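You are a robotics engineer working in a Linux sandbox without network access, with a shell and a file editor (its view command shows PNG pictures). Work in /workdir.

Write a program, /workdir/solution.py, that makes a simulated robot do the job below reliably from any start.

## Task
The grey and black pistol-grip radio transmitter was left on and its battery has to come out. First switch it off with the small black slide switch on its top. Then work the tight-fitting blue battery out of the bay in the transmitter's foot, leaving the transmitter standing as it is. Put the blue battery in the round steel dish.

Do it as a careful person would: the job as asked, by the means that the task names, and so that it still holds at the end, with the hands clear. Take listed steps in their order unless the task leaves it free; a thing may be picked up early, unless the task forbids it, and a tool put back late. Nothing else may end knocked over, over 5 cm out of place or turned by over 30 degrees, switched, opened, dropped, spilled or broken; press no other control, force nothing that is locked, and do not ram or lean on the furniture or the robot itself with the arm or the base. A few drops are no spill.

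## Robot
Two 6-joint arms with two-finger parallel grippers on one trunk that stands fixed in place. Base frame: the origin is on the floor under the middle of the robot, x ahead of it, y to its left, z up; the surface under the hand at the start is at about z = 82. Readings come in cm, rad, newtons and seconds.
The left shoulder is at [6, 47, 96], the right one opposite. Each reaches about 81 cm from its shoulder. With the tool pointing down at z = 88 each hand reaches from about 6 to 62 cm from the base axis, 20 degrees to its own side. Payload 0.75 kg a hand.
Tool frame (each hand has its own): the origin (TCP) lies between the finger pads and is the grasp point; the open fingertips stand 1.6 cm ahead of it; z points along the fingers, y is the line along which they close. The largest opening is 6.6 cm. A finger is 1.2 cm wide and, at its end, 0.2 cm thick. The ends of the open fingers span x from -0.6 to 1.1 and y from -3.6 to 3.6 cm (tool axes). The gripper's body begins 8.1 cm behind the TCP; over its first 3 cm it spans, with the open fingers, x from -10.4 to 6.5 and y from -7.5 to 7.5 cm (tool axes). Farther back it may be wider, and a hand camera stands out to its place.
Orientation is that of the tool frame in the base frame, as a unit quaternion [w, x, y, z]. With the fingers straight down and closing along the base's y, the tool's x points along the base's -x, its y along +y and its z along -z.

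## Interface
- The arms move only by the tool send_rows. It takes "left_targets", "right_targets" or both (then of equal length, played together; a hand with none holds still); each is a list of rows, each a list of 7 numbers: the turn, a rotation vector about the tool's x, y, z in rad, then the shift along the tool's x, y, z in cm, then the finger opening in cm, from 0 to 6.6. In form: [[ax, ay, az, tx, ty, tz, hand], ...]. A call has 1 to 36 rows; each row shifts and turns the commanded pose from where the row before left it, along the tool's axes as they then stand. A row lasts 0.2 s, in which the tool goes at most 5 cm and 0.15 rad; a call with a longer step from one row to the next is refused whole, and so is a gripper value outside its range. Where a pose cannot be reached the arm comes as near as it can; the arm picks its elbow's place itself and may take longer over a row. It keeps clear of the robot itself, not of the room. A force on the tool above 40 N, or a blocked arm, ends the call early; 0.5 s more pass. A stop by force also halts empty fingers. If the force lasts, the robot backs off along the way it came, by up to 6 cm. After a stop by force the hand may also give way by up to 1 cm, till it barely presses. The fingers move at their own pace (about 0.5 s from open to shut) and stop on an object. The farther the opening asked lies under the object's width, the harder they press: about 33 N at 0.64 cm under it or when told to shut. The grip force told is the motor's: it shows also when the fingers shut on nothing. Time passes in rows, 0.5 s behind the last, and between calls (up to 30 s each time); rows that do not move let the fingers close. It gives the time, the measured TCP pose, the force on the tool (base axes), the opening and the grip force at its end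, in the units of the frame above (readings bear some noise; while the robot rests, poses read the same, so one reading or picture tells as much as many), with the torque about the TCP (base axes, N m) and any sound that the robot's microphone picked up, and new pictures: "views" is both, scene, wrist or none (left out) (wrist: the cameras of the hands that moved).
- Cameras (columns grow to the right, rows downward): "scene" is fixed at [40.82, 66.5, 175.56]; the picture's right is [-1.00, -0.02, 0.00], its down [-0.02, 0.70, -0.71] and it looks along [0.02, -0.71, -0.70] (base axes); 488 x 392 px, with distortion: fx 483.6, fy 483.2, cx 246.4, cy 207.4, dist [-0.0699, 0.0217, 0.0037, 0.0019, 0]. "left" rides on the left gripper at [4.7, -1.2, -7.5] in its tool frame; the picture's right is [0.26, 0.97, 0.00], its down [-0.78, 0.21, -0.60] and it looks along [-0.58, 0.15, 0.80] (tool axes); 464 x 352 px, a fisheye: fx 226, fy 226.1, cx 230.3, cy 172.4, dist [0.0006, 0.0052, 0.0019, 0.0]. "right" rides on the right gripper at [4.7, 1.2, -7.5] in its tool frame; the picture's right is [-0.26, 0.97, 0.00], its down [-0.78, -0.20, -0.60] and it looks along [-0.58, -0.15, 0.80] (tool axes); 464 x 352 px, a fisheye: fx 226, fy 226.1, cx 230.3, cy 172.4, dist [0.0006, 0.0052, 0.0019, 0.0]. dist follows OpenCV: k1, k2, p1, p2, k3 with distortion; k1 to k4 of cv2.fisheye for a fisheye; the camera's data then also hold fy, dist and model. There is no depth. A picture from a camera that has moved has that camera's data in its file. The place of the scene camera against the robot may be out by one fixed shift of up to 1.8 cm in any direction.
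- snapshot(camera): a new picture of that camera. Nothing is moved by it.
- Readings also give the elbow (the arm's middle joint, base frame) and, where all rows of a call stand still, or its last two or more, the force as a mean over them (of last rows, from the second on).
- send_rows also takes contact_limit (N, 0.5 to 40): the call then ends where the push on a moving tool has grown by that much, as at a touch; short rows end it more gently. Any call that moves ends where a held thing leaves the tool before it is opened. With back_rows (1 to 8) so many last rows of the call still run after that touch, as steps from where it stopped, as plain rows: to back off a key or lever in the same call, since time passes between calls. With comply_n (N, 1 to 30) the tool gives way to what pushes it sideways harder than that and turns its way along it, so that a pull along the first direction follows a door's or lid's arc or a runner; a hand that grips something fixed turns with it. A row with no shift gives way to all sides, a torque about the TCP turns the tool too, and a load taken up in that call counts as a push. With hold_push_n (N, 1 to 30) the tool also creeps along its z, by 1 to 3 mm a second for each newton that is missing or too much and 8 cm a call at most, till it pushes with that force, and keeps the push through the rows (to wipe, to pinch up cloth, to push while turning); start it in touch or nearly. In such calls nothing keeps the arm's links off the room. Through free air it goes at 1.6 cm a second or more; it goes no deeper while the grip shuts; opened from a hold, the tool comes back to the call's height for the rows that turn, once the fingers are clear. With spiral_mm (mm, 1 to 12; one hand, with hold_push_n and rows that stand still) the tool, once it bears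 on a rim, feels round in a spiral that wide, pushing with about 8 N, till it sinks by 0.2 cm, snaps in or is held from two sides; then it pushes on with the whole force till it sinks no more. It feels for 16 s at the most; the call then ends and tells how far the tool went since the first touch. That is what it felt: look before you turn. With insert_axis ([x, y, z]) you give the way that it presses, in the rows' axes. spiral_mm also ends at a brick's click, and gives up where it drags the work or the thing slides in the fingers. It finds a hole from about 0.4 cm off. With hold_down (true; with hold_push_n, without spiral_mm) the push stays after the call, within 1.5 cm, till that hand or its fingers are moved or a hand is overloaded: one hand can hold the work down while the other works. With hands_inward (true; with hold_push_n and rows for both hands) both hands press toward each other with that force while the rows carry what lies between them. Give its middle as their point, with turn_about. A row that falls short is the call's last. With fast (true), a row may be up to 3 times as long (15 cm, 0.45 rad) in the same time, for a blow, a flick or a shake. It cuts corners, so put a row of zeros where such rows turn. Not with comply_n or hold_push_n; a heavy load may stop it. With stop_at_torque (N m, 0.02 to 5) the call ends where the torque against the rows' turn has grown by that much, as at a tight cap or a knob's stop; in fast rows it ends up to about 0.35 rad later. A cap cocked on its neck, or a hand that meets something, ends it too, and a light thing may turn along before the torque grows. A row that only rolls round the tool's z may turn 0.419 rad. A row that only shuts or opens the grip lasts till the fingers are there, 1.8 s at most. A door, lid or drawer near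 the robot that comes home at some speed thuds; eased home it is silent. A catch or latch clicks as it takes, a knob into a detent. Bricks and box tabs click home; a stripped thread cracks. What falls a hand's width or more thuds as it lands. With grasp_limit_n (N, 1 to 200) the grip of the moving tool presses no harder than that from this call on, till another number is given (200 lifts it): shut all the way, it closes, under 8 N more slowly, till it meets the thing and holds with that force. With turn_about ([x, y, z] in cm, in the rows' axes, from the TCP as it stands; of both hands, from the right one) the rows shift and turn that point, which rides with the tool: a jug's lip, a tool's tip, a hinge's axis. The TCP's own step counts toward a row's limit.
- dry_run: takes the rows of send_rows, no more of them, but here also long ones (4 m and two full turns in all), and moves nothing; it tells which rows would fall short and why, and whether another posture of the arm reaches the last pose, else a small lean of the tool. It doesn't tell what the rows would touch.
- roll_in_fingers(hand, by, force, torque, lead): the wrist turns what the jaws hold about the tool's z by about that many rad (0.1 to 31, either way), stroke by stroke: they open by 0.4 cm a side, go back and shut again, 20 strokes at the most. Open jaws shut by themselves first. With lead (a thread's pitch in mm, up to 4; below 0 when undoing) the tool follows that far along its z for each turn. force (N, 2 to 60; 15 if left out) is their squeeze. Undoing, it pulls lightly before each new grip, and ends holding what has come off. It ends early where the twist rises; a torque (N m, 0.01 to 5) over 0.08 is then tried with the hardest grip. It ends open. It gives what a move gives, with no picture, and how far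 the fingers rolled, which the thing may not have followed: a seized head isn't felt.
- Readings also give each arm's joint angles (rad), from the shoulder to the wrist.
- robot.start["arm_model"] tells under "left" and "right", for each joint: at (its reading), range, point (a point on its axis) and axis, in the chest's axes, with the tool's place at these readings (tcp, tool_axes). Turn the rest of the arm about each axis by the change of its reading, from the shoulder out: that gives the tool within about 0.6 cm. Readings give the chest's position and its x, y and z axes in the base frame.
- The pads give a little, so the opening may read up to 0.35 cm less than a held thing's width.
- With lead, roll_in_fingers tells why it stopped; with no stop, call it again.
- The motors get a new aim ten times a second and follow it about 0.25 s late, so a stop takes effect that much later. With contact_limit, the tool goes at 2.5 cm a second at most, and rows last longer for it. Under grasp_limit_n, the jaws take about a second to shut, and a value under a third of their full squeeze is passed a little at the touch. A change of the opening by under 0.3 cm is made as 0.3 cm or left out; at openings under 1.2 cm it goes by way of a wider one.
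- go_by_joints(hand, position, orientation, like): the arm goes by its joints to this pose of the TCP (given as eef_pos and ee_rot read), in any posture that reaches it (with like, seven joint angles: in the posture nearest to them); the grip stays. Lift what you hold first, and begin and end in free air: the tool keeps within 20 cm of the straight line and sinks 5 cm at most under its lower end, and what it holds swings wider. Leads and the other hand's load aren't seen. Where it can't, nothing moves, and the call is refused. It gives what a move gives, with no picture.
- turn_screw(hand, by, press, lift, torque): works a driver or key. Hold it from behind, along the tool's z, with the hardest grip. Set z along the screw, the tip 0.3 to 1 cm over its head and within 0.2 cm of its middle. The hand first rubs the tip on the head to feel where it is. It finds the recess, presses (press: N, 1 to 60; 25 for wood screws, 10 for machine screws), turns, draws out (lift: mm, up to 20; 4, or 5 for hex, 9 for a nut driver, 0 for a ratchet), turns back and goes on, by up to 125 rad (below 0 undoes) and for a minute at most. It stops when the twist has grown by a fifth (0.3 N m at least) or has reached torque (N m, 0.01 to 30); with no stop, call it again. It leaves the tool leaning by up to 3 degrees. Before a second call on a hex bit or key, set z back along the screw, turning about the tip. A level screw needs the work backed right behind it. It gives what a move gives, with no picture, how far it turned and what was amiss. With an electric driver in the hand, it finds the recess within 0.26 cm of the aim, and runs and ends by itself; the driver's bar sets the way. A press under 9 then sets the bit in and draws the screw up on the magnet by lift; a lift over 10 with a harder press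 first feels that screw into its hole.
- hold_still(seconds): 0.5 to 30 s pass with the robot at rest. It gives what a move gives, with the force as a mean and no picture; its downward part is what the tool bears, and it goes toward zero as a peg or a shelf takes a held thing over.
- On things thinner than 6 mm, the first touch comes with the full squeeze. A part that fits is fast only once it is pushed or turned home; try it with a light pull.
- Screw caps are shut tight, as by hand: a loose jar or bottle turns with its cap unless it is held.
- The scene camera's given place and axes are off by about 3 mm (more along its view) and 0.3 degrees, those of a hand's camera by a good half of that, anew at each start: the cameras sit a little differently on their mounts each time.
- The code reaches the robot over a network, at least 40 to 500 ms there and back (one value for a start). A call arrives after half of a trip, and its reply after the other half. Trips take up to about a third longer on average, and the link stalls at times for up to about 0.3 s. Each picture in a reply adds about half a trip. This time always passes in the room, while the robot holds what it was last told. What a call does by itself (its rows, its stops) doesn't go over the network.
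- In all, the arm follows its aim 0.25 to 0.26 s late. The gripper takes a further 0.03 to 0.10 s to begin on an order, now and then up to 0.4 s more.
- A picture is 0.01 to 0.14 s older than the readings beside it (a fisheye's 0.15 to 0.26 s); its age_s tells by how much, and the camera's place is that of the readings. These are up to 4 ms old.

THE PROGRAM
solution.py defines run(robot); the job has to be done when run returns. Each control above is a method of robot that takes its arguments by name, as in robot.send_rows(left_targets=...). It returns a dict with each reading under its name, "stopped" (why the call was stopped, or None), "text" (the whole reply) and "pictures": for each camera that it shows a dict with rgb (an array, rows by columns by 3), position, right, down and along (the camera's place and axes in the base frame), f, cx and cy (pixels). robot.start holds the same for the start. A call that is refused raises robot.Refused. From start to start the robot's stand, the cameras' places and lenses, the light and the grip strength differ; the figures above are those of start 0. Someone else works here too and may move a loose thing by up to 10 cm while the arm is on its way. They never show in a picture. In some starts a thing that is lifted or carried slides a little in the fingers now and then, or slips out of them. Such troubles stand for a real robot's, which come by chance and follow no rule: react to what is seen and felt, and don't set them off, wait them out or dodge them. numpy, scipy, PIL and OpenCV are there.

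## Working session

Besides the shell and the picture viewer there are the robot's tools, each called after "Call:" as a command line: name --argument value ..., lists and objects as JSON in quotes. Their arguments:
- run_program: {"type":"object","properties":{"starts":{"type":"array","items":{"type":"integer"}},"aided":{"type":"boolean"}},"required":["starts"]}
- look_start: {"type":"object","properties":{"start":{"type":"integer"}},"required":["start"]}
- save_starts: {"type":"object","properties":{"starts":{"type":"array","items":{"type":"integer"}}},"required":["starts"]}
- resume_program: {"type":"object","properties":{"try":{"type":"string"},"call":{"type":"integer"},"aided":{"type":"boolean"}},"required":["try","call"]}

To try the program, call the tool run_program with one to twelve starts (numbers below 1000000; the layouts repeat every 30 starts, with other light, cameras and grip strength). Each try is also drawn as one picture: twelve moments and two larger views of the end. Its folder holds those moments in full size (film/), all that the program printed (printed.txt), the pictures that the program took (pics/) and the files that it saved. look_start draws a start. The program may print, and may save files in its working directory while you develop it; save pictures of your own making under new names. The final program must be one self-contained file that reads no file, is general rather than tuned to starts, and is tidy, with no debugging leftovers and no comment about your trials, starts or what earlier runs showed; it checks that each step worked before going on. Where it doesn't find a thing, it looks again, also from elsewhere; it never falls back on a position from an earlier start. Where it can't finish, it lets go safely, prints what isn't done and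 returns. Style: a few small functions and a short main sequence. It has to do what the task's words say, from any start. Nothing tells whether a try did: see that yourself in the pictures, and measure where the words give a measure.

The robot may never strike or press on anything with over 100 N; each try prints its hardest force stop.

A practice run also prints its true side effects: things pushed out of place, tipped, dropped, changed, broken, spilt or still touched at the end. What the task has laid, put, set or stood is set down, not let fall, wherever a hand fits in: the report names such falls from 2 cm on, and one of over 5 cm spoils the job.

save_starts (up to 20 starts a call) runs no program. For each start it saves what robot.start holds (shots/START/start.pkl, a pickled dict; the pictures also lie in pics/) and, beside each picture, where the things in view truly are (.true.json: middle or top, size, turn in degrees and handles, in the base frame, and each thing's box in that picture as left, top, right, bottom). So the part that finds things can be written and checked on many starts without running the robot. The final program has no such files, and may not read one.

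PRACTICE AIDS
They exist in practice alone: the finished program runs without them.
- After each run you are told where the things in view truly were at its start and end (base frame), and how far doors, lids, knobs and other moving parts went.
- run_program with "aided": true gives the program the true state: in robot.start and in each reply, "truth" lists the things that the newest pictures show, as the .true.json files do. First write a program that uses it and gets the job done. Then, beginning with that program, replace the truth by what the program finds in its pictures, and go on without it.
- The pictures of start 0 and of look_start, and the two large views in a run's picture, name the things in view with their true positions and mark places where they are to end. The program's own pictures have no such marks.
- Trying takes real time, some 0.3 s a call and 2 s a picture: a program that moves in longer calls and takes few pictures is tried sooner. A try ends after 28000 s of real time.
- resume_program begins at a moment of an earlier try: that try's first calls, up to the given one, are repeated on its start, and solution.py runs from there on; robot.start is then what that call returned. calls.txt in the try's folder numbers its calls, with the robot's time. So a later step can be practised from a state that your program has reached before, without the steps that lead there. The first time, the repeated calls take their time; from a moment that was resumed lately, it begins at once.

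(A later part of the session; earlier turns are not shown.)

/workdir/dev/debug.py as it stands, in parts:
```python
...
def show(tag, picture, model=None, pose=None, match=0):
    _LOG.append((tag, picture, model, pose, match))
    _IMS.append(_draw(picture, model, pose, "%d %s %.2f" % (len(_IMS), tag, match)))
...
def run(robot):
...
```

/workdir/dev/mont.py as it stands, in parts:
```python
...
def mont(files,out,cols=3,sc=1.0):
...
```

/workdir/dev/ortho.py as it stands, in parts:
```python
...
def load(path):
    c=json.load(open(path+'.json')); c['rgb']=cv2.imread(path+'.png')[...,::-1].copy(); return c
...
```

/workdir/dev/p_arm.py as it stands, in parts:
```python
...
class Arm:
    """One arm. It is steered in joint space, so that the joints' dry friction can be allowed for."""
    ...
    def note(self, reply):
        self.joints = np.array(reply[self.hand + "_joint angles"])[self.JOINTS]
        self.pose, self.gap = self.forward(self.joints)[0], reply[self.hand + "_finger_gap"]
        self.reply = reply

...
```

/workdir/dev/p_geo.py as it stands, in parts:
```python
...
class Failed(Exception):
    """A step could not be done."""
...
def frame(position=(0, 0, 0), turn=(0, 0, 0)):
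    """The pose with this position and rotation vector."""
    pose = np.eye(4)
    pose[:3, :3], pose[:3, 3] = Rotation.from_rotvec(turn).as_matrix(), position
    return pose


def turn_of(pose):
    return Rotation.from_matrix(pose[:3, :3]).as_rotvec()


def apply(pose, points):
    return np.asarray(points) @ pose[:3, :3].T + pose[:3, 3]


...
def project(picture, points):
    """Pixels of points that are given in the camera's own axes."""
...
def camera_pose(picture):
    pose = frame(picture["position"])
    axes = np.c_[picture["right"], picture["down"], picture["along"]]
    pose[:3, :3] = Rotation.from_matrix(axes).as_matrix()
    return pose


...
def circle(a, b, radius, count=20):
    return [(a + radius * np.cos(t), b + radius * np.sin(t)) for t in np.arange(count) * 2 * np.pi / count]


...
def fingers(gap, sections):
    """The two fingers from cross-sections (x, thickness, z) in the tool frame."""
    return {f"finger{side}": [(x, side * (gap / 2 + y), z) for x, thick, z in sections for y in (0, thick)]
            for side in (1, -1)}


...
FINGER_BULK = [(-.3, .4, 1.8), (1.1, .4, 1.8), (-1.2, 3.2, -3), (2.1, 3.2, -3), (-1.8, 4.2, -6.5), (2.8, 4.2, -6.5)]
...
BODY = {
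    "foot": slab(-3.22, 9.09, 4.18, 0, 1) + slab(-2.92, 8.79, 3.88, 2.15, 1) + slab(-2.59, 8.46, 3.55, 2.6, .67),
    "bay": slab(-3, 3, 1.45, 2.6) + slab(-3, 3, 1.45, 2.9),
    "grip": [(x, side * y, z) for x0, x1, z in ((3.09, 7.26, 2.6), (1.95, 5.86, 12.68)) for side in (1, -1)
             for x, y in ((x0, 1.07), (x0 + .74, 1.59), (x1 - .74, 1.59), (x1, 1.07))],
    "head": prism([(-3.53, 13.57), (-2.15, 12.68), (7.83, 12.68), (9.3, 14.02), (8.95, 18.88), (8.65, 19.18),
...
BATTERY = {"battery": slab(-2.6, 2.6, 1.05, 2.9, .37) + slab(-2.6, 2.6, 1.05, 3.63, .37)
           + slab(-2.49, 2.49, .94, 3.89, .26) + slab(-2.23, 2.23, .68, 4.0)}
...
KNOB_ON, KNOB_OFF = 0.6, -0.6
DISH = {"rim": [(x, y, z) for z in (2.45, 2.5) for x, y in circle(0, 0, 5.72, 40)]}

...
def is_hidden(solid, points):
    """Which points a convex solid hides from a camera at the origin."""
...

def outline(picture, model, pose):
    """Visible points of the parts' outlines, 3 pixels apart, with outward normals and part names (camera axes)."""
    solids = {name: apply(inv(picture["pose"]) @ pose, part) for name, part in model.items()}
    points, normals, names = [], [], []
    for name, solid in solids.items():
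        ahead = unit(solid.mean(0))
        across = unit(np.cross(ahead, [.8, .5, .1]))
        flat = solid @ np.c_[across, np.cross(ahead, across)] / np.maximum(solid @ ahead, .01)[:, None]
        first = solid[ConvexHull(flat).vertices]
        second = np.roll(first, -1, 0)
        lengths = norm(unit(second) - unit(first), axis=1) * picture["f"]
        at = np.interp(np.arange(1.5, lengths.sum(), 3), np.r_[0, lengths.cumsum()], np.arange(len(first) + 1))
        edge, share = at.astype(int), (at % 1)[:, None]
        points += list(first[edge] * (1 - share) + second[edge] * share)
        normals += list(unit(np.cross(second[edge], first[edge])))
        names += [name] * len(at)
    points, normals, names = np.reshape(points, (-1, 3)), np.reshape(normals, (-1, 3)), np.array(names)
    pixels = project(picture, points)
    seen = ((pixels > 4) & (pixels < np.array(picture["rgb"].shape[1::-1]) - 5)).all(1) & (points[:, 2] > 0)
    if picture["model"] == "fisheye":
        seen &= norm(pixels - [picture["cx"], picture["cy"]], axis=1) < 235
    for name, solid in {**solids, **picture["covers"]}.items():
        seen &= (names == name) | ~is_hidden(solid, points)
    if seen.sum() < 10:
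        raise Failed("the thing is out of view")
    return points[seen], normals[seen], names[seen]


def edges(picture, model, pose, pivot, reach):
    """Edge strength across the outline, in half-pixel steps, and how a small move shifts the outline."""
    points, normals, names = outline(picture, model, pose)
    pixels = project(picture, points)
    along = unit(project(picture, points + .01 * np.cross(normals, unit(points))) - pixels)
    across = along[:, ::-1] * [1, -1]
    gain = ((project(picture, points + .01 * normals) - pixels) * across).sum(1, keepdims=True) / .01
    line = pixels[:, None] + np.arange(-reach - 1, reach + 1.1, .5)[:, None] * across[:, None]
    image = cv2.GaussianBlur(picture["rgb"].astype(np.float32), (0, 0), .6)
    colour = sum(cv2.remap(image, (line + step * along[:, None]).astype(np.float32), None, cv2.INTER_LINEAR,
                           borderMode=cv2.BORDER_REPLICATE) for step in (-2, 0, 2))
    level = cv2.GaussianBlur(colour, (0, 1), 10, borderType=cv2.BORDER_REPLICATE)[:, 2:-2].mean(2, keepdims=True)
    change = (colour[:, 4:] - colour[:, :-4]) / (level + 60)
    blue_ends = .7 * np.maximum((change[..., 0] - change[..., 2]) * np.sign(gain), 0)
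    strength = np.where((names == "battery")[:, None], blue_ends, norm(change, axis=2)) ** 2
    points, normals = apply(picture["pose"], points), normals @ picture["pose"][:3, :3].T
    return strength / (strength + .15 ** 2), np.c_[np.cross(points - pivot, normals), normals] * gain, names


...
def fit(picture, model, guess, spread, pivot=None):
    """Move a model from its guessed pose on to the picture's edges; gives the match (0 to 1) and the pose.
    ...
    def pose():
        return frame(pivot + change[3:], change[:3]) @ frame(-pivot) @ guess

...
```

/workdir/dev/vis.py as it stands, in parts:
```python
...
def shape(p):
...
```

```bash
cd /workdir && cat >> dev/p_find.py <<'E'


def brightness(picture, points):
    """Log brightness at points of the base frame; NaN where they are out of view or behind the fingers."""
    grey = np.log(cv2.GaussianBlur(picture["rgb"].mean(2).astype(np.float32), (0, 0), 1) + 20)
    near = apply(inv(picture["pose"]), points)
    values = cv2.remap(grey, project(picture, near).astype(np.float32), None, cv2.INTER_LINEAR, borderValue=np.nan)
    return np.where(in_view(picture, near.reshape(-1, 3)).reshape(values.shape), values, np.nan)


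def search_dish(picture, table, extent):
    """The best match and pose of the dish within extent of the table frame's origin: a bright disc with a rim."""
    steps = np.arange(-extent, extent + .1, .75)
    middles = np.stack(np.meshgrid(steps, steps, [0], indexing="ij"), -1).reshape(-1, 1, 3)
    inside, outside = (brightness(picture, apply(table, middles + [(x, y, 2.5) for x, y in ring]))
                       for ring in (circle(0, 0, 2, 8) + circle(0, 0, 4.4), circle(0, 0, 7)))
    contrast = np.nansum(inside, 1) / np.maximum(np.isfinite(inside).sum(1), 14) \
        - np.nansum(outside, 1) / np.maximum(np.isfinite(outside).sum(1), 1)
    contrast[np.isfinite(outside).sum(1) < 8] = -9
    contrast = contrast.reshape(len(steps), -1)
    peaks = np.flatnonzero((contrast == cv2.dilate(contrast, np.ones((7, 7)))) & (contrast > .1))
    tilt = .03 if picture["covers"] else .003
    found = [fit(picture, DISH, table @ frame(middles[peak, 0]), [tilt] * 3 + [.7, .7, .4], picture["pose"][:3, 3])
             for peak in peaks[np.argsort(-contrast.flat[peaks])[:5]]]
    return max(found, key=lambda item: item[0], default=(0, None))
E
python3 - <<'E'
s=open('/workdir/dev/p_geo.py').read()
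old=s[s.index("    pixels = project(picture, points)\n    seen = "):s.index("def edges(")]
new='''    seen = in_view(picture, points)
    for name, solid in solids.items():
        seen &= (names == name) | ~is_hidden(solid, points)
    return points[seen], normals[seen], names[seen]


'''
s=s.replace(old,new)
s=s.replace('''def outline(picture''','''def in_view(picture, points):
    """Which points (camera axes) lie within the picture and not behind the robot's own fingers."""
    pixels = project(picture, points)
    seen = ((pixels > 4) & (pixels < np.array(picture["rgb"].shape[1::-1]) - 5)).all(1) & (points[:, 2] > 0)
    if picture["model"] == "fisheye":
        seen &= norm(pixels - [picture["cx"], picture["cy"]], axis=1) < 235
    for solid in picture["covers"].values():
        seen &= ~is_hidden(solid, points)
    return seen


def outline(picture''')
s=s.replace('''    points, normals, names = outline(picture, model, pose)
    pixels''','''    points, normals, names = outline(picture, model, pose)
    if len(points) < 10:
        raise Failed("the thing is out of view")
    pixels''')
open('/workdir/dev/p_geo.py','w').write(s)
E
cat > dev/t14.py <<'E'
import pickle,time,json,sys
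exec(open('dev/p_geo.py').read()+open('dev/p_arm.py').read()+open('dev/p_find.py').read()+"\ndef run(r):pass\n"+open('dev/debug.py').read())
sys.path.insert(0,'dev'); from mont import mont
out=[]
for s in range(40):
    st=pickle.load(open(f'shots/{s}/start.pkl','rb')); c=st['pictures']['scene']; c=dict(c,pose=camera_pose(c),covers={})
    T={x['name']:x for x in json.load(open(f'shots/{s}/pics/000_scene.true.json'))['things']}
    b=np.array(T['transmitter battery']['centre']); b[2]=82; t=time.time()
    m,D=search_dish(c,frame(b),35)
    out.append('%d m%.2f %s'%(s,m,(D[:3,3]-b).round(1)))
for i in range(0,40,5): print(' | '.join(out[i:i+5]))
print(time.time()-t)
class Rb: pass
for s in (0,2,3,4,5,6,7,8,9,10,11,12):
    L=pickle.load(open(f'runs/006_start{s}/log.pkl','rb')); r=Rb(); r.start=pickle.load(open(f'shots/{s}/start.pkl','rb')); arm=Arm(r,'left')
    b=np.array([x for x in json.load(open(f'shots/{s}/pics/000_scene.true.json'))['things'] if x['name']=='transmitter battery'][0]['centre']); b[2]=82
    line=''
    for tag,h,rep,p,R in L:
        if h!='left': continue
        if p is not None: arm.note(rep); continue
        c=dict(rep['pictures'][h],pose=arm.pose@arm.mount,covers={n:apply(inv(arm.mount),v) for n,v in fingers(6.4,FINGER_BULK).items()})
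        if tag=='bat_near': m,tab=fit(c,BODY|BATTERY,frame(b),[.07]*3+[1.2]*3,arm.pose[:3,3]); T0=tab; line+='%.2f'%m; tab=tab@frame((0,18,0))
        if 'dish' in tag:
            m,tab=search_dish(c,tab,16); line+=' | %.2f %s %s'%(m,apply(inv(T0),tab[:3,3]),np.degrees(turn_of(inv(T0)@tab)).round(0)); show('%d'%s,c,DISH,tab,m)
    print(s,line)
mont([cv2.resize(i,None,fx=.66,fy=.66,interpolation=cv2.INTER_AREA) for i in _IMS],'dev/c.png',6,1)
E
python3 dev/t14.py
```

```text
0 m0.72 [-0.2 17.1  0.1] | 1 m0.80 [-0.1 18.   0.2] | 2 m0.81 [ 0.2 16.9  0.2] | 3 m0.61 [ 27.9 -28.6   0.2] | 4 m0.53 [ 20.1 -16.2   0.1]
5 m0.70 [-0.4 16.5  0.1] | 6 m0.67 [ 28.7 -29.9   0.1] | 7 m0.81 [-1.3 17.2  0. ] | 8 m0.65 [ 28.7 -30.1   0.2] | 9 m0.67 [ 18.3 -29.8   0.4]
10 m0.78 [-0.7 17.1  0. ] | 11 m0.65 [ 28.6 -29.9   0.1] | 12 m0.68 [ 28.8 -28.    0.3] | 13 m0.66 [-0.1 17.3  0.2] | 14 m0.66 [ 0.4 20.2 -0.1]
15 m0.74 [-0.1 17.3  0.2] | 16 m0.76 [ 0.6 17.4  0.2] | 17 m0.62 [-0.1 18.9 -1. ] | 18 m0.59 [ 28.9 -30.4   0.4] | 19 m0.74 [-0.4 17.6  0.2]
20 m0.77 [ 0.2 17.   0.2] | 21 m0.83 [ 1.  18.8  0. ] | 22 m0.66 [ 0.5 16.5  0.2] | 23 m0.60 [ 29.3 -27.2  -1.1] | 24 m0.79 [-0.1 18.1  0.1]
25 m0.67 [ 0.  17.9 -0. ] | 26 m0.76 [ 29.9 -30.   -0.1] | 27 m0.59 [ 29.  -30.5  -0. ] | 28 m0.71 [ 0.7 16.9  0.1] | 29 m0.82 [-0.1 17.3  0.1]
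30 m0.65 [ 29.1 -29.1   0.1] | 31 m0.78 [-0.4 16.2  0.2] | 32 m0.58 [ 30.7 -27.3   0.1] | 33 m0.69 [ 0.5 17.3  0.1] | 34 m0.64 [ 28.3 -29.1   0.1]
35 m0.81 [ 0.7 17.5 -0. ] | 36 m0.80 [ 0.  18.3 -0. ] | 37 m0.71 [ 2.2 16.5  0.1] | 38 m0.73 [ 0.8 17.7  0.1] | 39 m0.74 [ 0.8 17.7 -0. ]
0.3215060234069824
0 0.73 | 0.88 [-5.64 13.18 -0.25] [-0. -1.  1.] | 0.96 [-5.3  13.32 -0.14] [-1. -1.  1.]
2 0.75 | 0.86 [-0.54 17.37  0.46] [-1. -2. -0.] | 0.89 [ 5.13 11.03  1.11] [-1. -2.  1.]
3 0.72 | 0.59 [ 5.13 11.8   1.84] [-0. -2. -0.] | 0.71 [11.07 13.25 -0.69] [-1.  3. -2.]Traceback (most recent call last):
  File "/workdir/dev/t14.py", line 24, in <module>
    m,tab=search_dish(c,tab,16); line+=' | %.2f %s %s'%(m,apply(inv(T0),tab[:3,3]),np.degrees(turn_of(inv(T0)@tab)).round(0)); show('%d'%s,c,DISH,tab,m)
          ~~~~~~~~~~~^^^^^^^^^^
  File "<string>", line 417, in search_dish
  File "<string>", line 222, in fit
  File "<string>", line 183, in edges
Failed: the thing is out of view
```

View /workdir/dev/c.png

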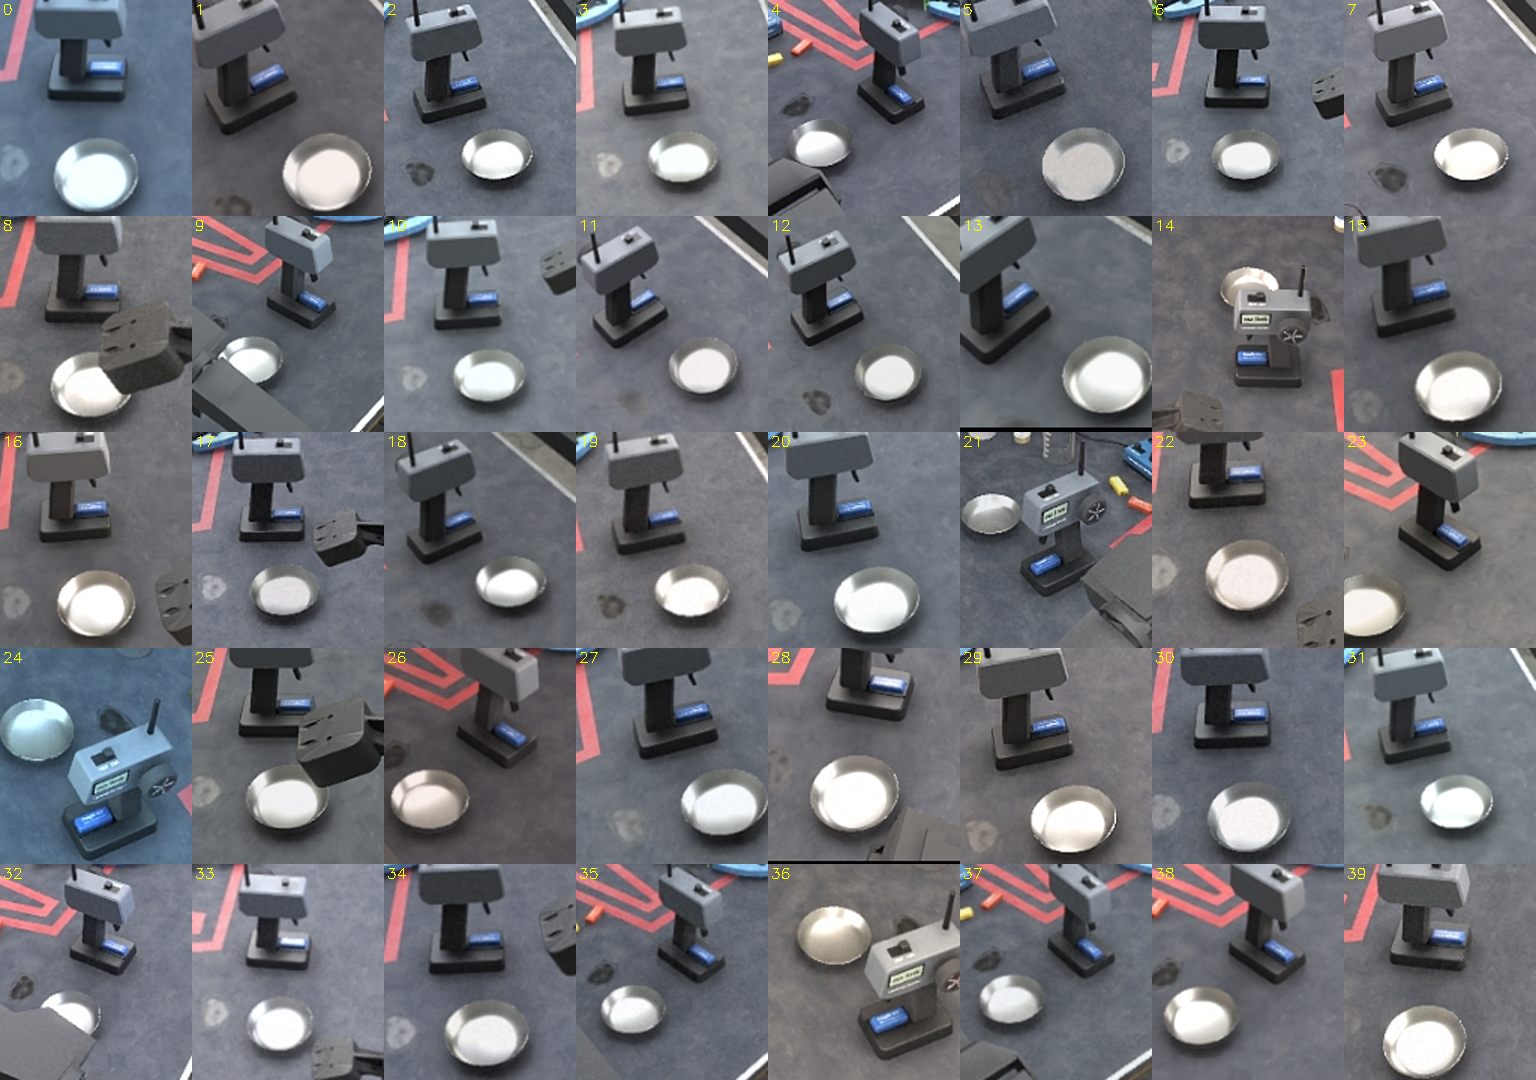

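```bash
cd /workdir && python3 - <<'E'
s=open('/workdir/dev/p_find.py').read()
s=s[:s.index("def brightness(")]+'''def dish_contrast(picture, table, middles):
    """How much brighter than its surroundings the inside of a dish is, for each middle in the table frame."""
    grey = np.log(cv2.GaussianBlur(picture["rgb"].min(2).astype(np.float32), (0, 0), 1) + 20)
    spots = [(x, y, 2.5) for x, y in circle(0, 0, 2, 8) + circle(0, 0, 4, 12) + circle(0, 0, 7.2, 20)]
    points = apply(inv(picture["pose"]) @ table, middles[:, None] + spots)
    values = cv2.remap(grey, project(picture, points).astype(np.float32), None, cv2.INTER_LINEAR)
    seen = in_view(picture, points.reshape(-1, 3)).reshape(values.shape)
    values = np.where(seen | (seen.sum(1, keepdims=True) < 24), values, np.nan)
    contrast = np.nanmedian(values[:, :20], axis=1) - np.nanpercentile(values[:, 20:], 70, axis=1)
    return np.where(seen.sum(1) < 24, 0, contrast)


def search_dish(picture, table, extent):
    """The best match and pose of the dish, a bright disc with a rim, within extent of the table frame's origin."""
    steps = np.arange(-extent, extent + .1)
    middles = np.array([(x, y, 0) for x in steps for y in steps])
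    contrast = dish_contrast(picture, table, middles).reshape(len(steps), -1)
    peaks = np.flatnonzero((contrast == cv2.dilate(contrast, np.ones((5, 5)))) & (contrast > .1))
    spread, found = [.03 if picture["covers"] else .003] * 3 + [.7, .7, .4], [(0, None)]
    for peak in peaks[np.argsort(-contrast.flat[peaks])[:6]]:
        match, pose = fit(picture, DISH, table @ frame(middles[peak]), spread, picture["pose"][:3, 3])
        found.append((match * np.clip(dish_contrast(picture, pose, np.zeros((1, 3)))[0] / .3, 0, 1), pose))
    return max(found, key=lambda item: item[0])
'''
open('/workdir/dev/p_find.py','w').write(s)
s=open('/workdir/dev/p_geo.py').read()
s=s.replace('''    if len(points) < 10:
        raise Failed("the thing is out of view")
''','''    if len(points) < 10:
        return np.zeros((2, 4 * reach + 1)), np.zeros((2, 6)), np.array(["", ""])
''')
open('/workdir/dev/p_geo.py','w').write(s)
E
sed -i 's/out.append(.*$/out.append("%d m%.2f c%.2f %s"%(s,m,dish_contrast(c,D,np.zeros((1,3)))[0],(D[:2,3]-b[:2]).round().astype(int)))/' dev/t14.py; python3 dev/t14.py
```

```text
0 m0.64 c0.90 [-1 17] | 1 m0.81 c0.82 [ 0 18] | 2 m0.81 c0.78 [ 0 17] | 3 m0.46 c0.55 [ 0 18] | 4 m0.52 c0.57 [-1 18]
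5 m0.74 c0.71 [ 0 17] | 6 m0.60 c0.64 [-1 18] | 7 m0.86 c0.70 [-1 18] | 8 m0.64 c0.87 [ 0 17] | 9 m0.64 c0.71 [ 2 17]
10 m0.77 c0.69 [-1 17] | 11 m0.55 c0.68 [ 1 18] | 12 m0.65 c0.29 [ 32 -25] | 13 m0.67 c0.82 [ 0 17] | 14 m0.64 c0.43 [ 1 22]
15 m0.75 c0.85 [ 0 17] | 16 m0.77 c0.84 [ 1 18] | 17 m0.61 c0.59 [ 0 19] | 18 m0.55 c0.64 [ 1 19] | 19 m0.75 c0.74 [ 0 18]
20 m0.79 c0.81 [ 0 17] | 21 m0.84 c0.49 [ 1 19] | 22 m0.63 c0.71 [ 0 16] | 23 m0.57 c0.56 [-1 19] | 24 m0.80 c0.62 [ 0 18]
25 m0.65 c0.82 [ 0 18] | 26 m0.72 c0.84 [ 1 18] | 27 m0.60 c0.77 [ 0 16] | 28 m0.67 c0.79 [ 0 17] | 29 m0.83 c0.72 [ 0 17]
30 m0.61 c0.83 [ 0 16] | 31 m0.76 c0.74 [ 0 16] | 32 m0.54 c0.33 [ 16 -18] | 33 m0.70 c0.65 [ 0 17] | 34 m0.62 c0.77 [-1 17]
35 m0.82 c0.86 [ 1 18] | 36 m0.80 c0.48 [ 0 18] | 37 m0.70 c0.79 [ 2 16] | 38 m0.72 c0.81 [ 1 18] | 39 m0.74 c0.80 [ 0 18]
0.44217920303344727Traceback (most recent call last):
  File "/workdir/dev/t14.py", line 24, in <module>
    m,tab=search_dish(c,tab,16); line+=' | %.2f %s %s'%(m,apply(inv(T0),tab[:3,3]),np.degrees(turn_of(inv(T0)@tab)).round(0)); show('%d'%s,c,DISH,tab,m)
                                                                        ~~~^^^^^^
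TypeError: 'NoneType' object is not subscriptable
```

View /workdir/dev/c.png

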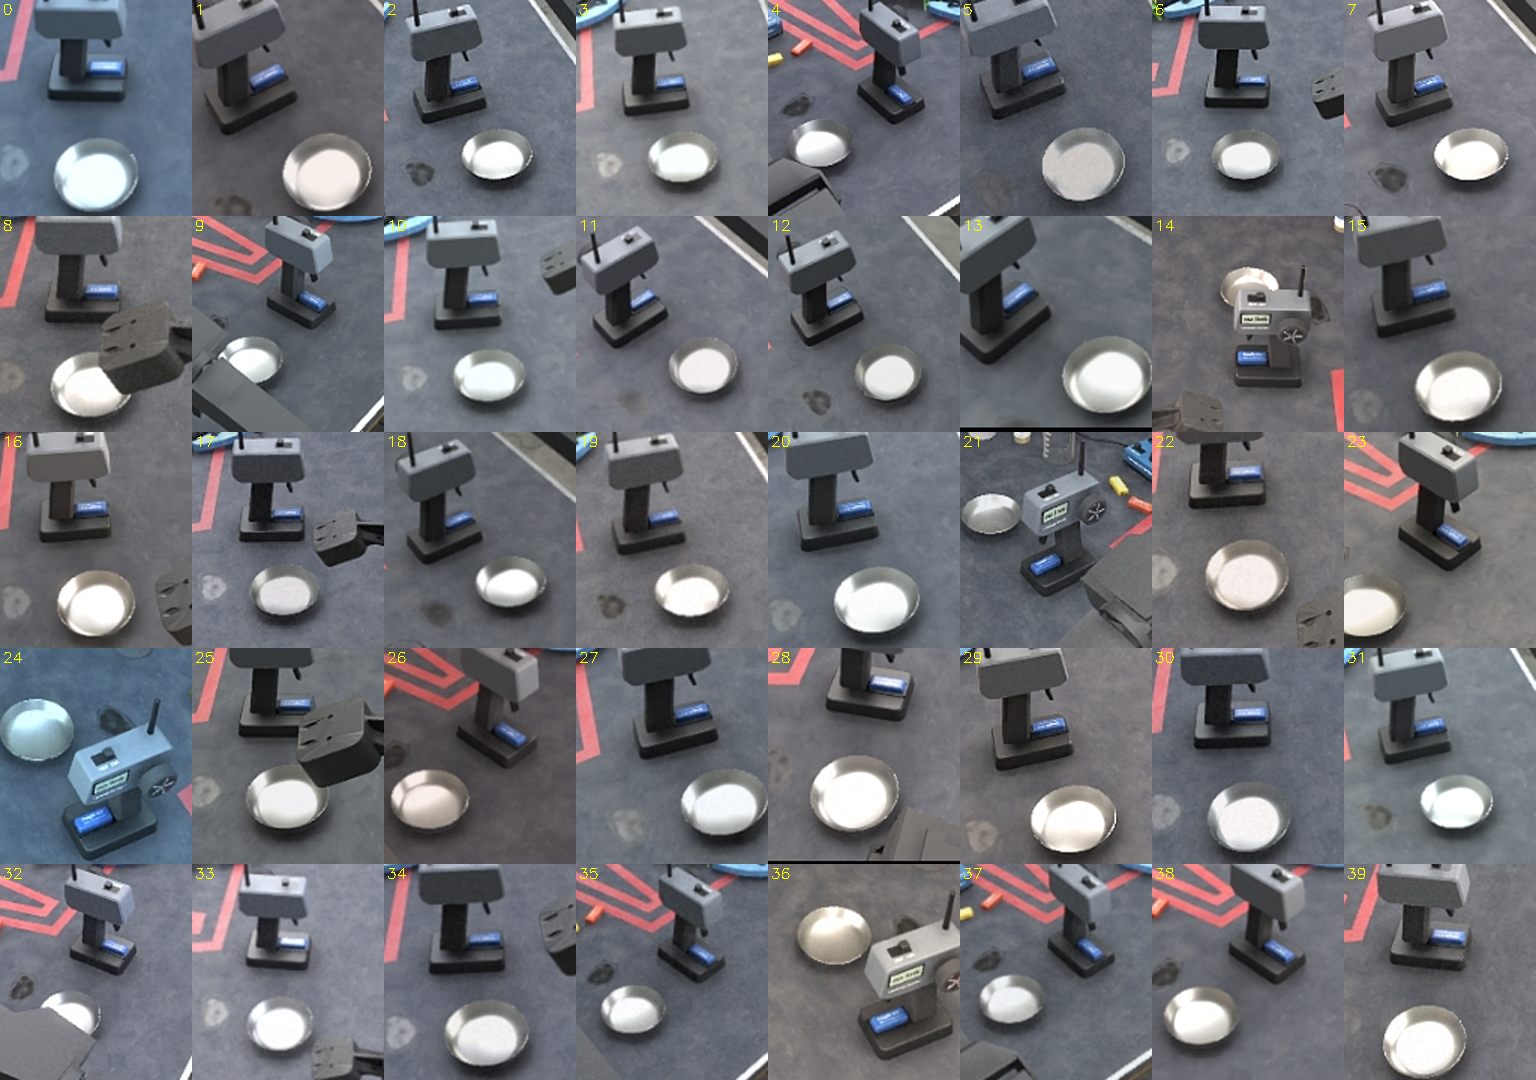

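```bash
cd /workdir && python3 - <<'E'
s=open('dev/t14.py').read()
s=s[:s.index("out=[]")]+s[s.index("class Rb"):]
s=s.replace("m,tab=search_dish(c,tab,16); line+=","m,t2=search_dish(c,tab,16); tab=tab if t2 is None else t2; line+=' c%.2f'%dish_contrast(c,tab,np.zeros((1,3)))[0]+")
open('dev/t15.py','w').write(s)
E
python3 dev/t15.py
```

```text
0 0.73 c0.63 | 0.88 [-5.63 13.18 -0.25] [-0. -1.  0.] c0.00 | 0.00 [-5.63 13.18 -0.25] [-0. -1.  0.]
2 0.75 c0.62 | 0.85 [-0.53 17.37  0.46] [-1. -2. -2.] c0.68 | 0.88 [ 5.17 11.02  1.1 ] [-1. -2. -2.]
3 0.72 c0.48 | 0.62 [-4.22 16.47 -0.63] [-2.  3.  1.] c0.11 | 0.14 [-3.08 17.73  0.  ] [ 1. -2.  1.]
4 0.70 c0.60 | 0.83 [-1.44 17.31 -0.38] [-1. -1. -2.] c0.60 | 0.79 [-1.44 18.23 -0.72] [-1. -1. -3.]
5 0.71 c0.67 | 0.92 [-0.43 17.68  0.05] [ 0. -1. -2.] c0.69 | 0.86 [-0.25 17.68  0.31] [-0. -1. -2.]
6 0.74 c0.64 | 0.84 [-0.42 17.77 -0.29] [ 0. -1. -2.] c0.53 | 0.82 [-0.05 17.73 -0.13] [-0. -1. -2.]
7 0.72 c0.68 | 0.92 [-0.57 18.06 -0.22] [ 0. -0. -0.] c0.66 | 0.68 [-0.5  18.38 -0.63] [-1.  0.  0.]
8 0.73 c0.56 | 0.92 [-0.88 17.77 -0.37] [-0. -0. -2.] c0.64 | 0.66 [-0.34 18.45 -0.85] [-2. -2. -4.]
9 0.30 c0.77 | 0.86 [-2.18 14.8  -0.93] [-1.  0.  1.] c0.66 | 0.91 [-2.25 15.96 -1.98] [-0.  0.  1.]
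10 0.72 c0.57 | 0.82 [ 0.23 17.4   1.11] [-0. -3. -0.] c0.45 | 0.81 [ 0.12 17.26  1.69] [-1. -2. -2.]
11 0.69 c0.60 | 0.79 [-0.38 17.51  0.93] [-1. -2. -0.] c0.45 | 0.73 [-0.45 17.62  1.48] [-1. -2. -2.]
12 0.76 c0.63 | 0.81 [ 1.26 17.98  1.62] [ 1. -3. -1.] c0.53 | 0.72 [ 0.73 17.54  1.87] [ 0. -2. -3.]
```

View /workdir/dev/c.png

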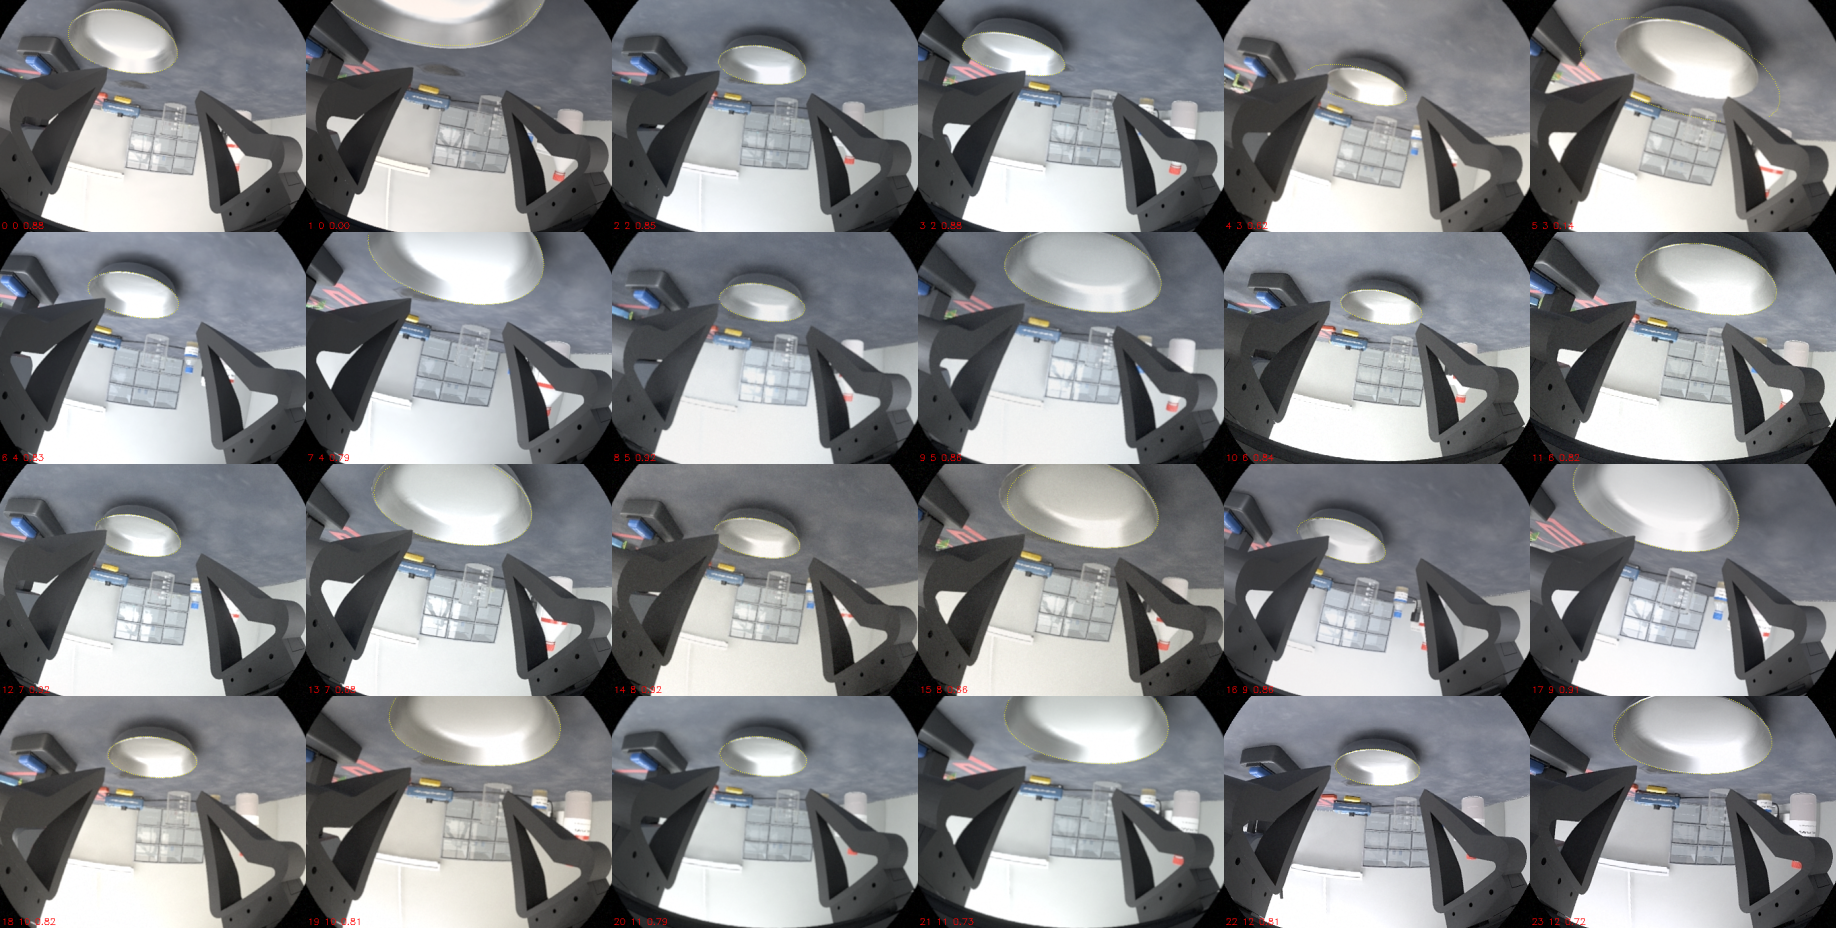

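```bash
cd /workdir && python3 - <<'E'
s=open('/workdir/dev/p_find.py').read()
s=s[:s.index("def search_dish(")]+'''def search_dish(picture, table, extent):
    """The best match and pose of the dish, a bright disc with a rim, within extent of the table frame's origin."""
    steps, found = np.arange(-extent, extent + .1), [(0, None)]
    tilt, heights = (.03, (0, -1.2, 1.2)) if picture["covers"] else (.003, (0,))
    for height in heights:
        middles = np.array([(x, y, height) for x in steps for y in steps])
        contrast = dish_contrast(picture, table, middles).reshape(len(steps), -1)
        peaks = np.flatnonzero((contrast == cv2.dilate(contrast, np.ones((3, 3)))) & (contrast > .1))
        for peak in peaks[np.argsort(-contrast.flat[peaks])[:4]]:
            match, pose = fit(picture, DISH, table @ frame(middles[peak]), [tilt] * 3 + [.9, .9, .5],
                              picture["pose"][:3, 3])
            found.append((match * np.clip(dish_contrast(picture, pose, np.zeros((1, 3)))[0] / .4, 0, 1), pose))
    return max(found, key=lambda item: item[0])
'''
open('/workdir/dev/p_find.py','w').write(s)
s=open('/workdir/dev/p_geo.py').read()
s=s.replace("circle(0, 0, 5.72, 40)","circle(0, 0, 5.78, 40)")
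open('/workdir/dev/p_geo.py','w').write(s)
E
python3 dev/t14.py 2>&1 | cut -c1-150
```

```text
0 m0.69 c0.90 [-1 17] | 1 m0.83 c0.80 [ 0 18] | 2 m0.84 c0.78 [ 0 17] | 3 m0.47 c0.55 [ 0 19] | 4 m0.54 c0.58 [-1 19]
5 m0.80 c0.70 [ 0 17] | 6 m0.62 c0.65 [-1 19] | 7 m0.91 c0.70 [-1 18] | 8 m0.67 c0.88 [ 0 17] | 9 m0.66 c0.70 [ 2 17]
10 m0.80 c0.69 [-1 17] | 11 m0.56 c0.67 [ 0 18] | 12 m0.48 c0.29 [ 32 -25] | 13 m0.76 c0.81 [ 0 17] | 14 m0.67 c0.43 [ 1 21]
15 m0.81 c0.82 [ 0 18] | 16 m0.81 c0.84 [ 1 18] | 17 m0.63 c0.59 [ 0 19] | 18 m0.53 c0.65 [ 1 19] | 19 m0.82 c0.74 [ 0 18]
20 m0.83 c0.80 [ 0 17] | 21 m0.84 c0.48 [ 1 19] | 22 m0.67 c0.71 [ 0 16] | 23 m0.58 c0.56 [-1 19] | 24 m0.87 c0.61 [ 0 18]
25 m0.70 c0.82 [ 0 18] | 26 m0.82 c0.84 [ 1 18] | 27 m0.65 c0.78 [ 0 16] | 28 m0.77 c0.79 [ 0 17] | 29 m0.86 c0.72 [ 0 17]
30 m0.61 c0.83 [ 0 16] | 31 m0.86 c0.73 [ 0 17] | 32 m0.49 c0.36 [ 16 -18] | 33 m0.72 c0.65 [ 0 17] | 34 m0.71 c0.77 [-1 17]
35 m0.84 c0.86 [ 1 17] | 36 m0.87 c0.48 [ 0 18] | 37 m0.74 c0.79 [ 2 16] | 38 m0.79 c0.82 [ 1 18] | 39 m0.81 c0.80 [ 0 18]
0.5582070350646973
0 0.73 | 0.88 [-5.48 13.16 -0.33] [-0. -1. -1.] | 0.04 [10.33  2.89 -1.2 ] [-0. -1. -1.]
2 0.75 | 0.86 [-0.72 17.29  0.55] [-1. -1.  0.] | 0.89 [ 5.28 10.98  1.06] [-1. -2.  1.]
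3 0.72 | 0.81 [-0.89 17.62 -2.04] [ 0.  0. -1.] | 0.76 [-0.5  18.17 -2.69] [ 1. -0. -2.]
4 0.70 | 0.87 [-0.91 17.38 -0.64] [-1. -2.  0.] | 0.79 [-1.36 18.22 -0.79] [-1. -1.  1.]
5 0.71 | 0.92 [-0.18 17.7  -0.05] [ 0. -1. -1.] | 0.87 [-0.16 17.69  0.27] [-0. -1. -1.]
6 0.74 | 0.86 [ 0.25 17.89 -0.55] [ 0. -2. -2.] | 0.83 [ 0.07 17.75 -0.19] [-0. -1. -2.]
7 0.72 | 0.92 [-0.11 18.13 -0.43] [ 1. -1.  0.] | 0.89 [-0.61 18.27 -0.65] [ 0.  0. -1.]
8 0.73 | 0.93 [-0.47 17.81 -0.55] [-0. -1.  0.] | 0.89 [-0.76 18.06 -0.65] [-0. -0. -1.]
9 0.30 | 0.91 [-1.46 14.88 -1.27] [-1. -0. -0.] | 0.91 [-2.14 15.95 -2.03] [-0.  0. -0.]
10 0.72 | 0.87 [-0.17 17.29  1.29] [-1. -2.  0.] | 0.81 [ 0.19 17.26  1.66] [-1. -2.  1.]
11 0.69 | 0.79 [-0.29 17.51  0.89] [-1. -2. -0.] | 0.73 [-0.36 17.63  1.44] [-1. -2. -1.]
12 0.76 | 0.86 [ 0.95 17.97  1.74] [ 1. -2. -2.] | 0.81 [ 0.73 17.48  1.85] [ 1. -1. -2.]
```

```bash
cd /workdir && python3 - <<'E'
import pickle,sys
exec(open('runs/008_start1/solution.py').read())
LOG,C=pickle.load(open('runs/008_start1/log.pkl','rb'))
class Rb: pass
r=Rb(); r.start=pickle.load(open('shots/1/start.pkl','rb')); L=Arm(r,'left')
for i,(n,kw,rp,k) in enumerate(C):
    if 18<=k<=24 and n=='send_rows':
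        L.note(rp); print(i+1,k,len(kw['left_targets']),np.degrees(L.joints),L.pose[:3,3],np.array(rp['left_ft_force']),np.array(rp['left_torque']))
for tag,pic,model,pose,m in LOG[16:22]:
    e=inv(pose)@pic['pose']@inv(L.mount)
    print(tag,pose[:3,3],np.degrees(turn_of(pose)),'tcp',e[:3,3],'cam corner',apply(e,(6.5,0,-6.5)),'d405',apply(e,(-10.3,0,-9.6)))
E
```

```text
71 18 5 [ 66.81  45.61  76.09 -78.21  58.73 115.11] [44.26  0.16 88.55] [-8.7 16.2  5. ] [ 0.13 -0.06  0.41]
72 18 1 [ 66.52  45.72  75.97 -78.21  57.81 115.11] [44.46  0.03 88.39] [-1.7  1.2  3. ] [ 0.17 -0.08  0.34]
73 18 1 [ 66.52  45.72  75.97 -78.38  58.73 115.62] [44.53  0.31 88.54] [-2.6  7.1  3.1] [-0.15  0.15 -0.36]
74 18 1 [ 66.52  45.72  75.97 -77.92  58.5  115.22] [44.46  0.29 88.4 ] [-4.4  7.7  3.2] [ 0.12 -0.22  0.22]
75 18 1 [ 66.52  45.72  75.97 -78.32  58.21 114.99] [44.5   0.15 88.47] [-1.6  3.8  3.1] [ 0.14 -0.09  0.36]
78 19 3 [ 63.88  48.13  72.59 -77.58  55.69 113.1 ] [46.88  0.25 87.46] [-8.9 17.   5. ] [ 0.17 -0.19  0.29]
79 19 1 [ 63.6   48.41  72.02 -79.13  55.18 114.02] [47.35 -0.05 87.81] [-3.6  4.3  3.9] [ 0.13 -0.04  0.38]
80 19 1 [ 63.6   48.41  72.02 -77.69  55.41 112.59] [47.2   0.17 87.49] [-7.  14.7  3.3] [-0.18  0.05 -0.4 ]
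81 19 1 [ 63.6   48.41  72.02 -78.5   55.41 113.1 ] [47.29  0.09 87.69] [-5.9 11.9  4.1] [-0.18  0.25 -0.27]
84 20 1 [ 63.88  49.22  71.39 -77.58  56.09 113.27] [47.05  0.07 87.07] [-7.6 17.6  4.3] [-0.11  0.06 -0.37]
85 20 1 [ 63.71  49.22  71.39 -78.21  55.69 112.87] [47.24  0.   87.18] [-4.4  6.6  3.7] [ 0.07 -0.03  0.41]
86 20 1 [ 63.71  49.22  71.39 -77.41  55.69 112.99] [47.15  0.08 86.98] [-2.9  4.1  3.3] [ 0.04 -0.11 -0.01]
89 21 3 [ 63.71  49.22  71.39 -77.41  55.58 112.99] [47.14  0.05 86.97] [ 1.5 -5.5  2.8] [0.1  0.04 0.23]
93 23 2 [ 63.71  49.22  71.39 -77.18  55.69 112.87] [47.12  0.11 86.93] [  5.   -7.1 -10.7] [-0.32 -0.12 -0.39]
bat [47.81  0.01 82.27] [-2.02 -0.19  1.54] tcp [-13.02   0.    10.17] cam corner [-21.84   0.43   7.62] d405 [-16.47  -0.68  23.8 ]
bat [47.69  0.05 82.33] [-1.93  0.03  1.31] tcp [-7.1  -0.06  7.52] cam corner [-15.72  -0.15   4.31] d405 [-11.54  -0.13  20.88]
bat [47.45 -0.1  82.43] [-2.22  0.64  1.08] tcp [-2.98  0.03  6.08] cam corner [-11.57   0.09   2.8 ] d405 [-7.53 -0.06 19.4 ]
bat [47.39 -0.08 82.41] [-2.04  0.66  1.32] tcp [-0.13 -0.06  5.31] cam corner [-8.74  0.03  2.11] d405 [-4.56  0.03 18.68]
bat [47.78  0.01 82.28] [-1.84 -1.44  1.46] tcp [-0.52 -0.05  4.69] cam corner [-9.3  -0.07  1.96] d405 [-4.23  0.05 18.27]
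taken [47.79  0.02 82.36] [-1.53 -1.81  1.72] tcp [-0.49 -0.09  4.66] cam corner [-9.28 -0.07  1.96] d405 [-4.14  0.12 18.25]
```

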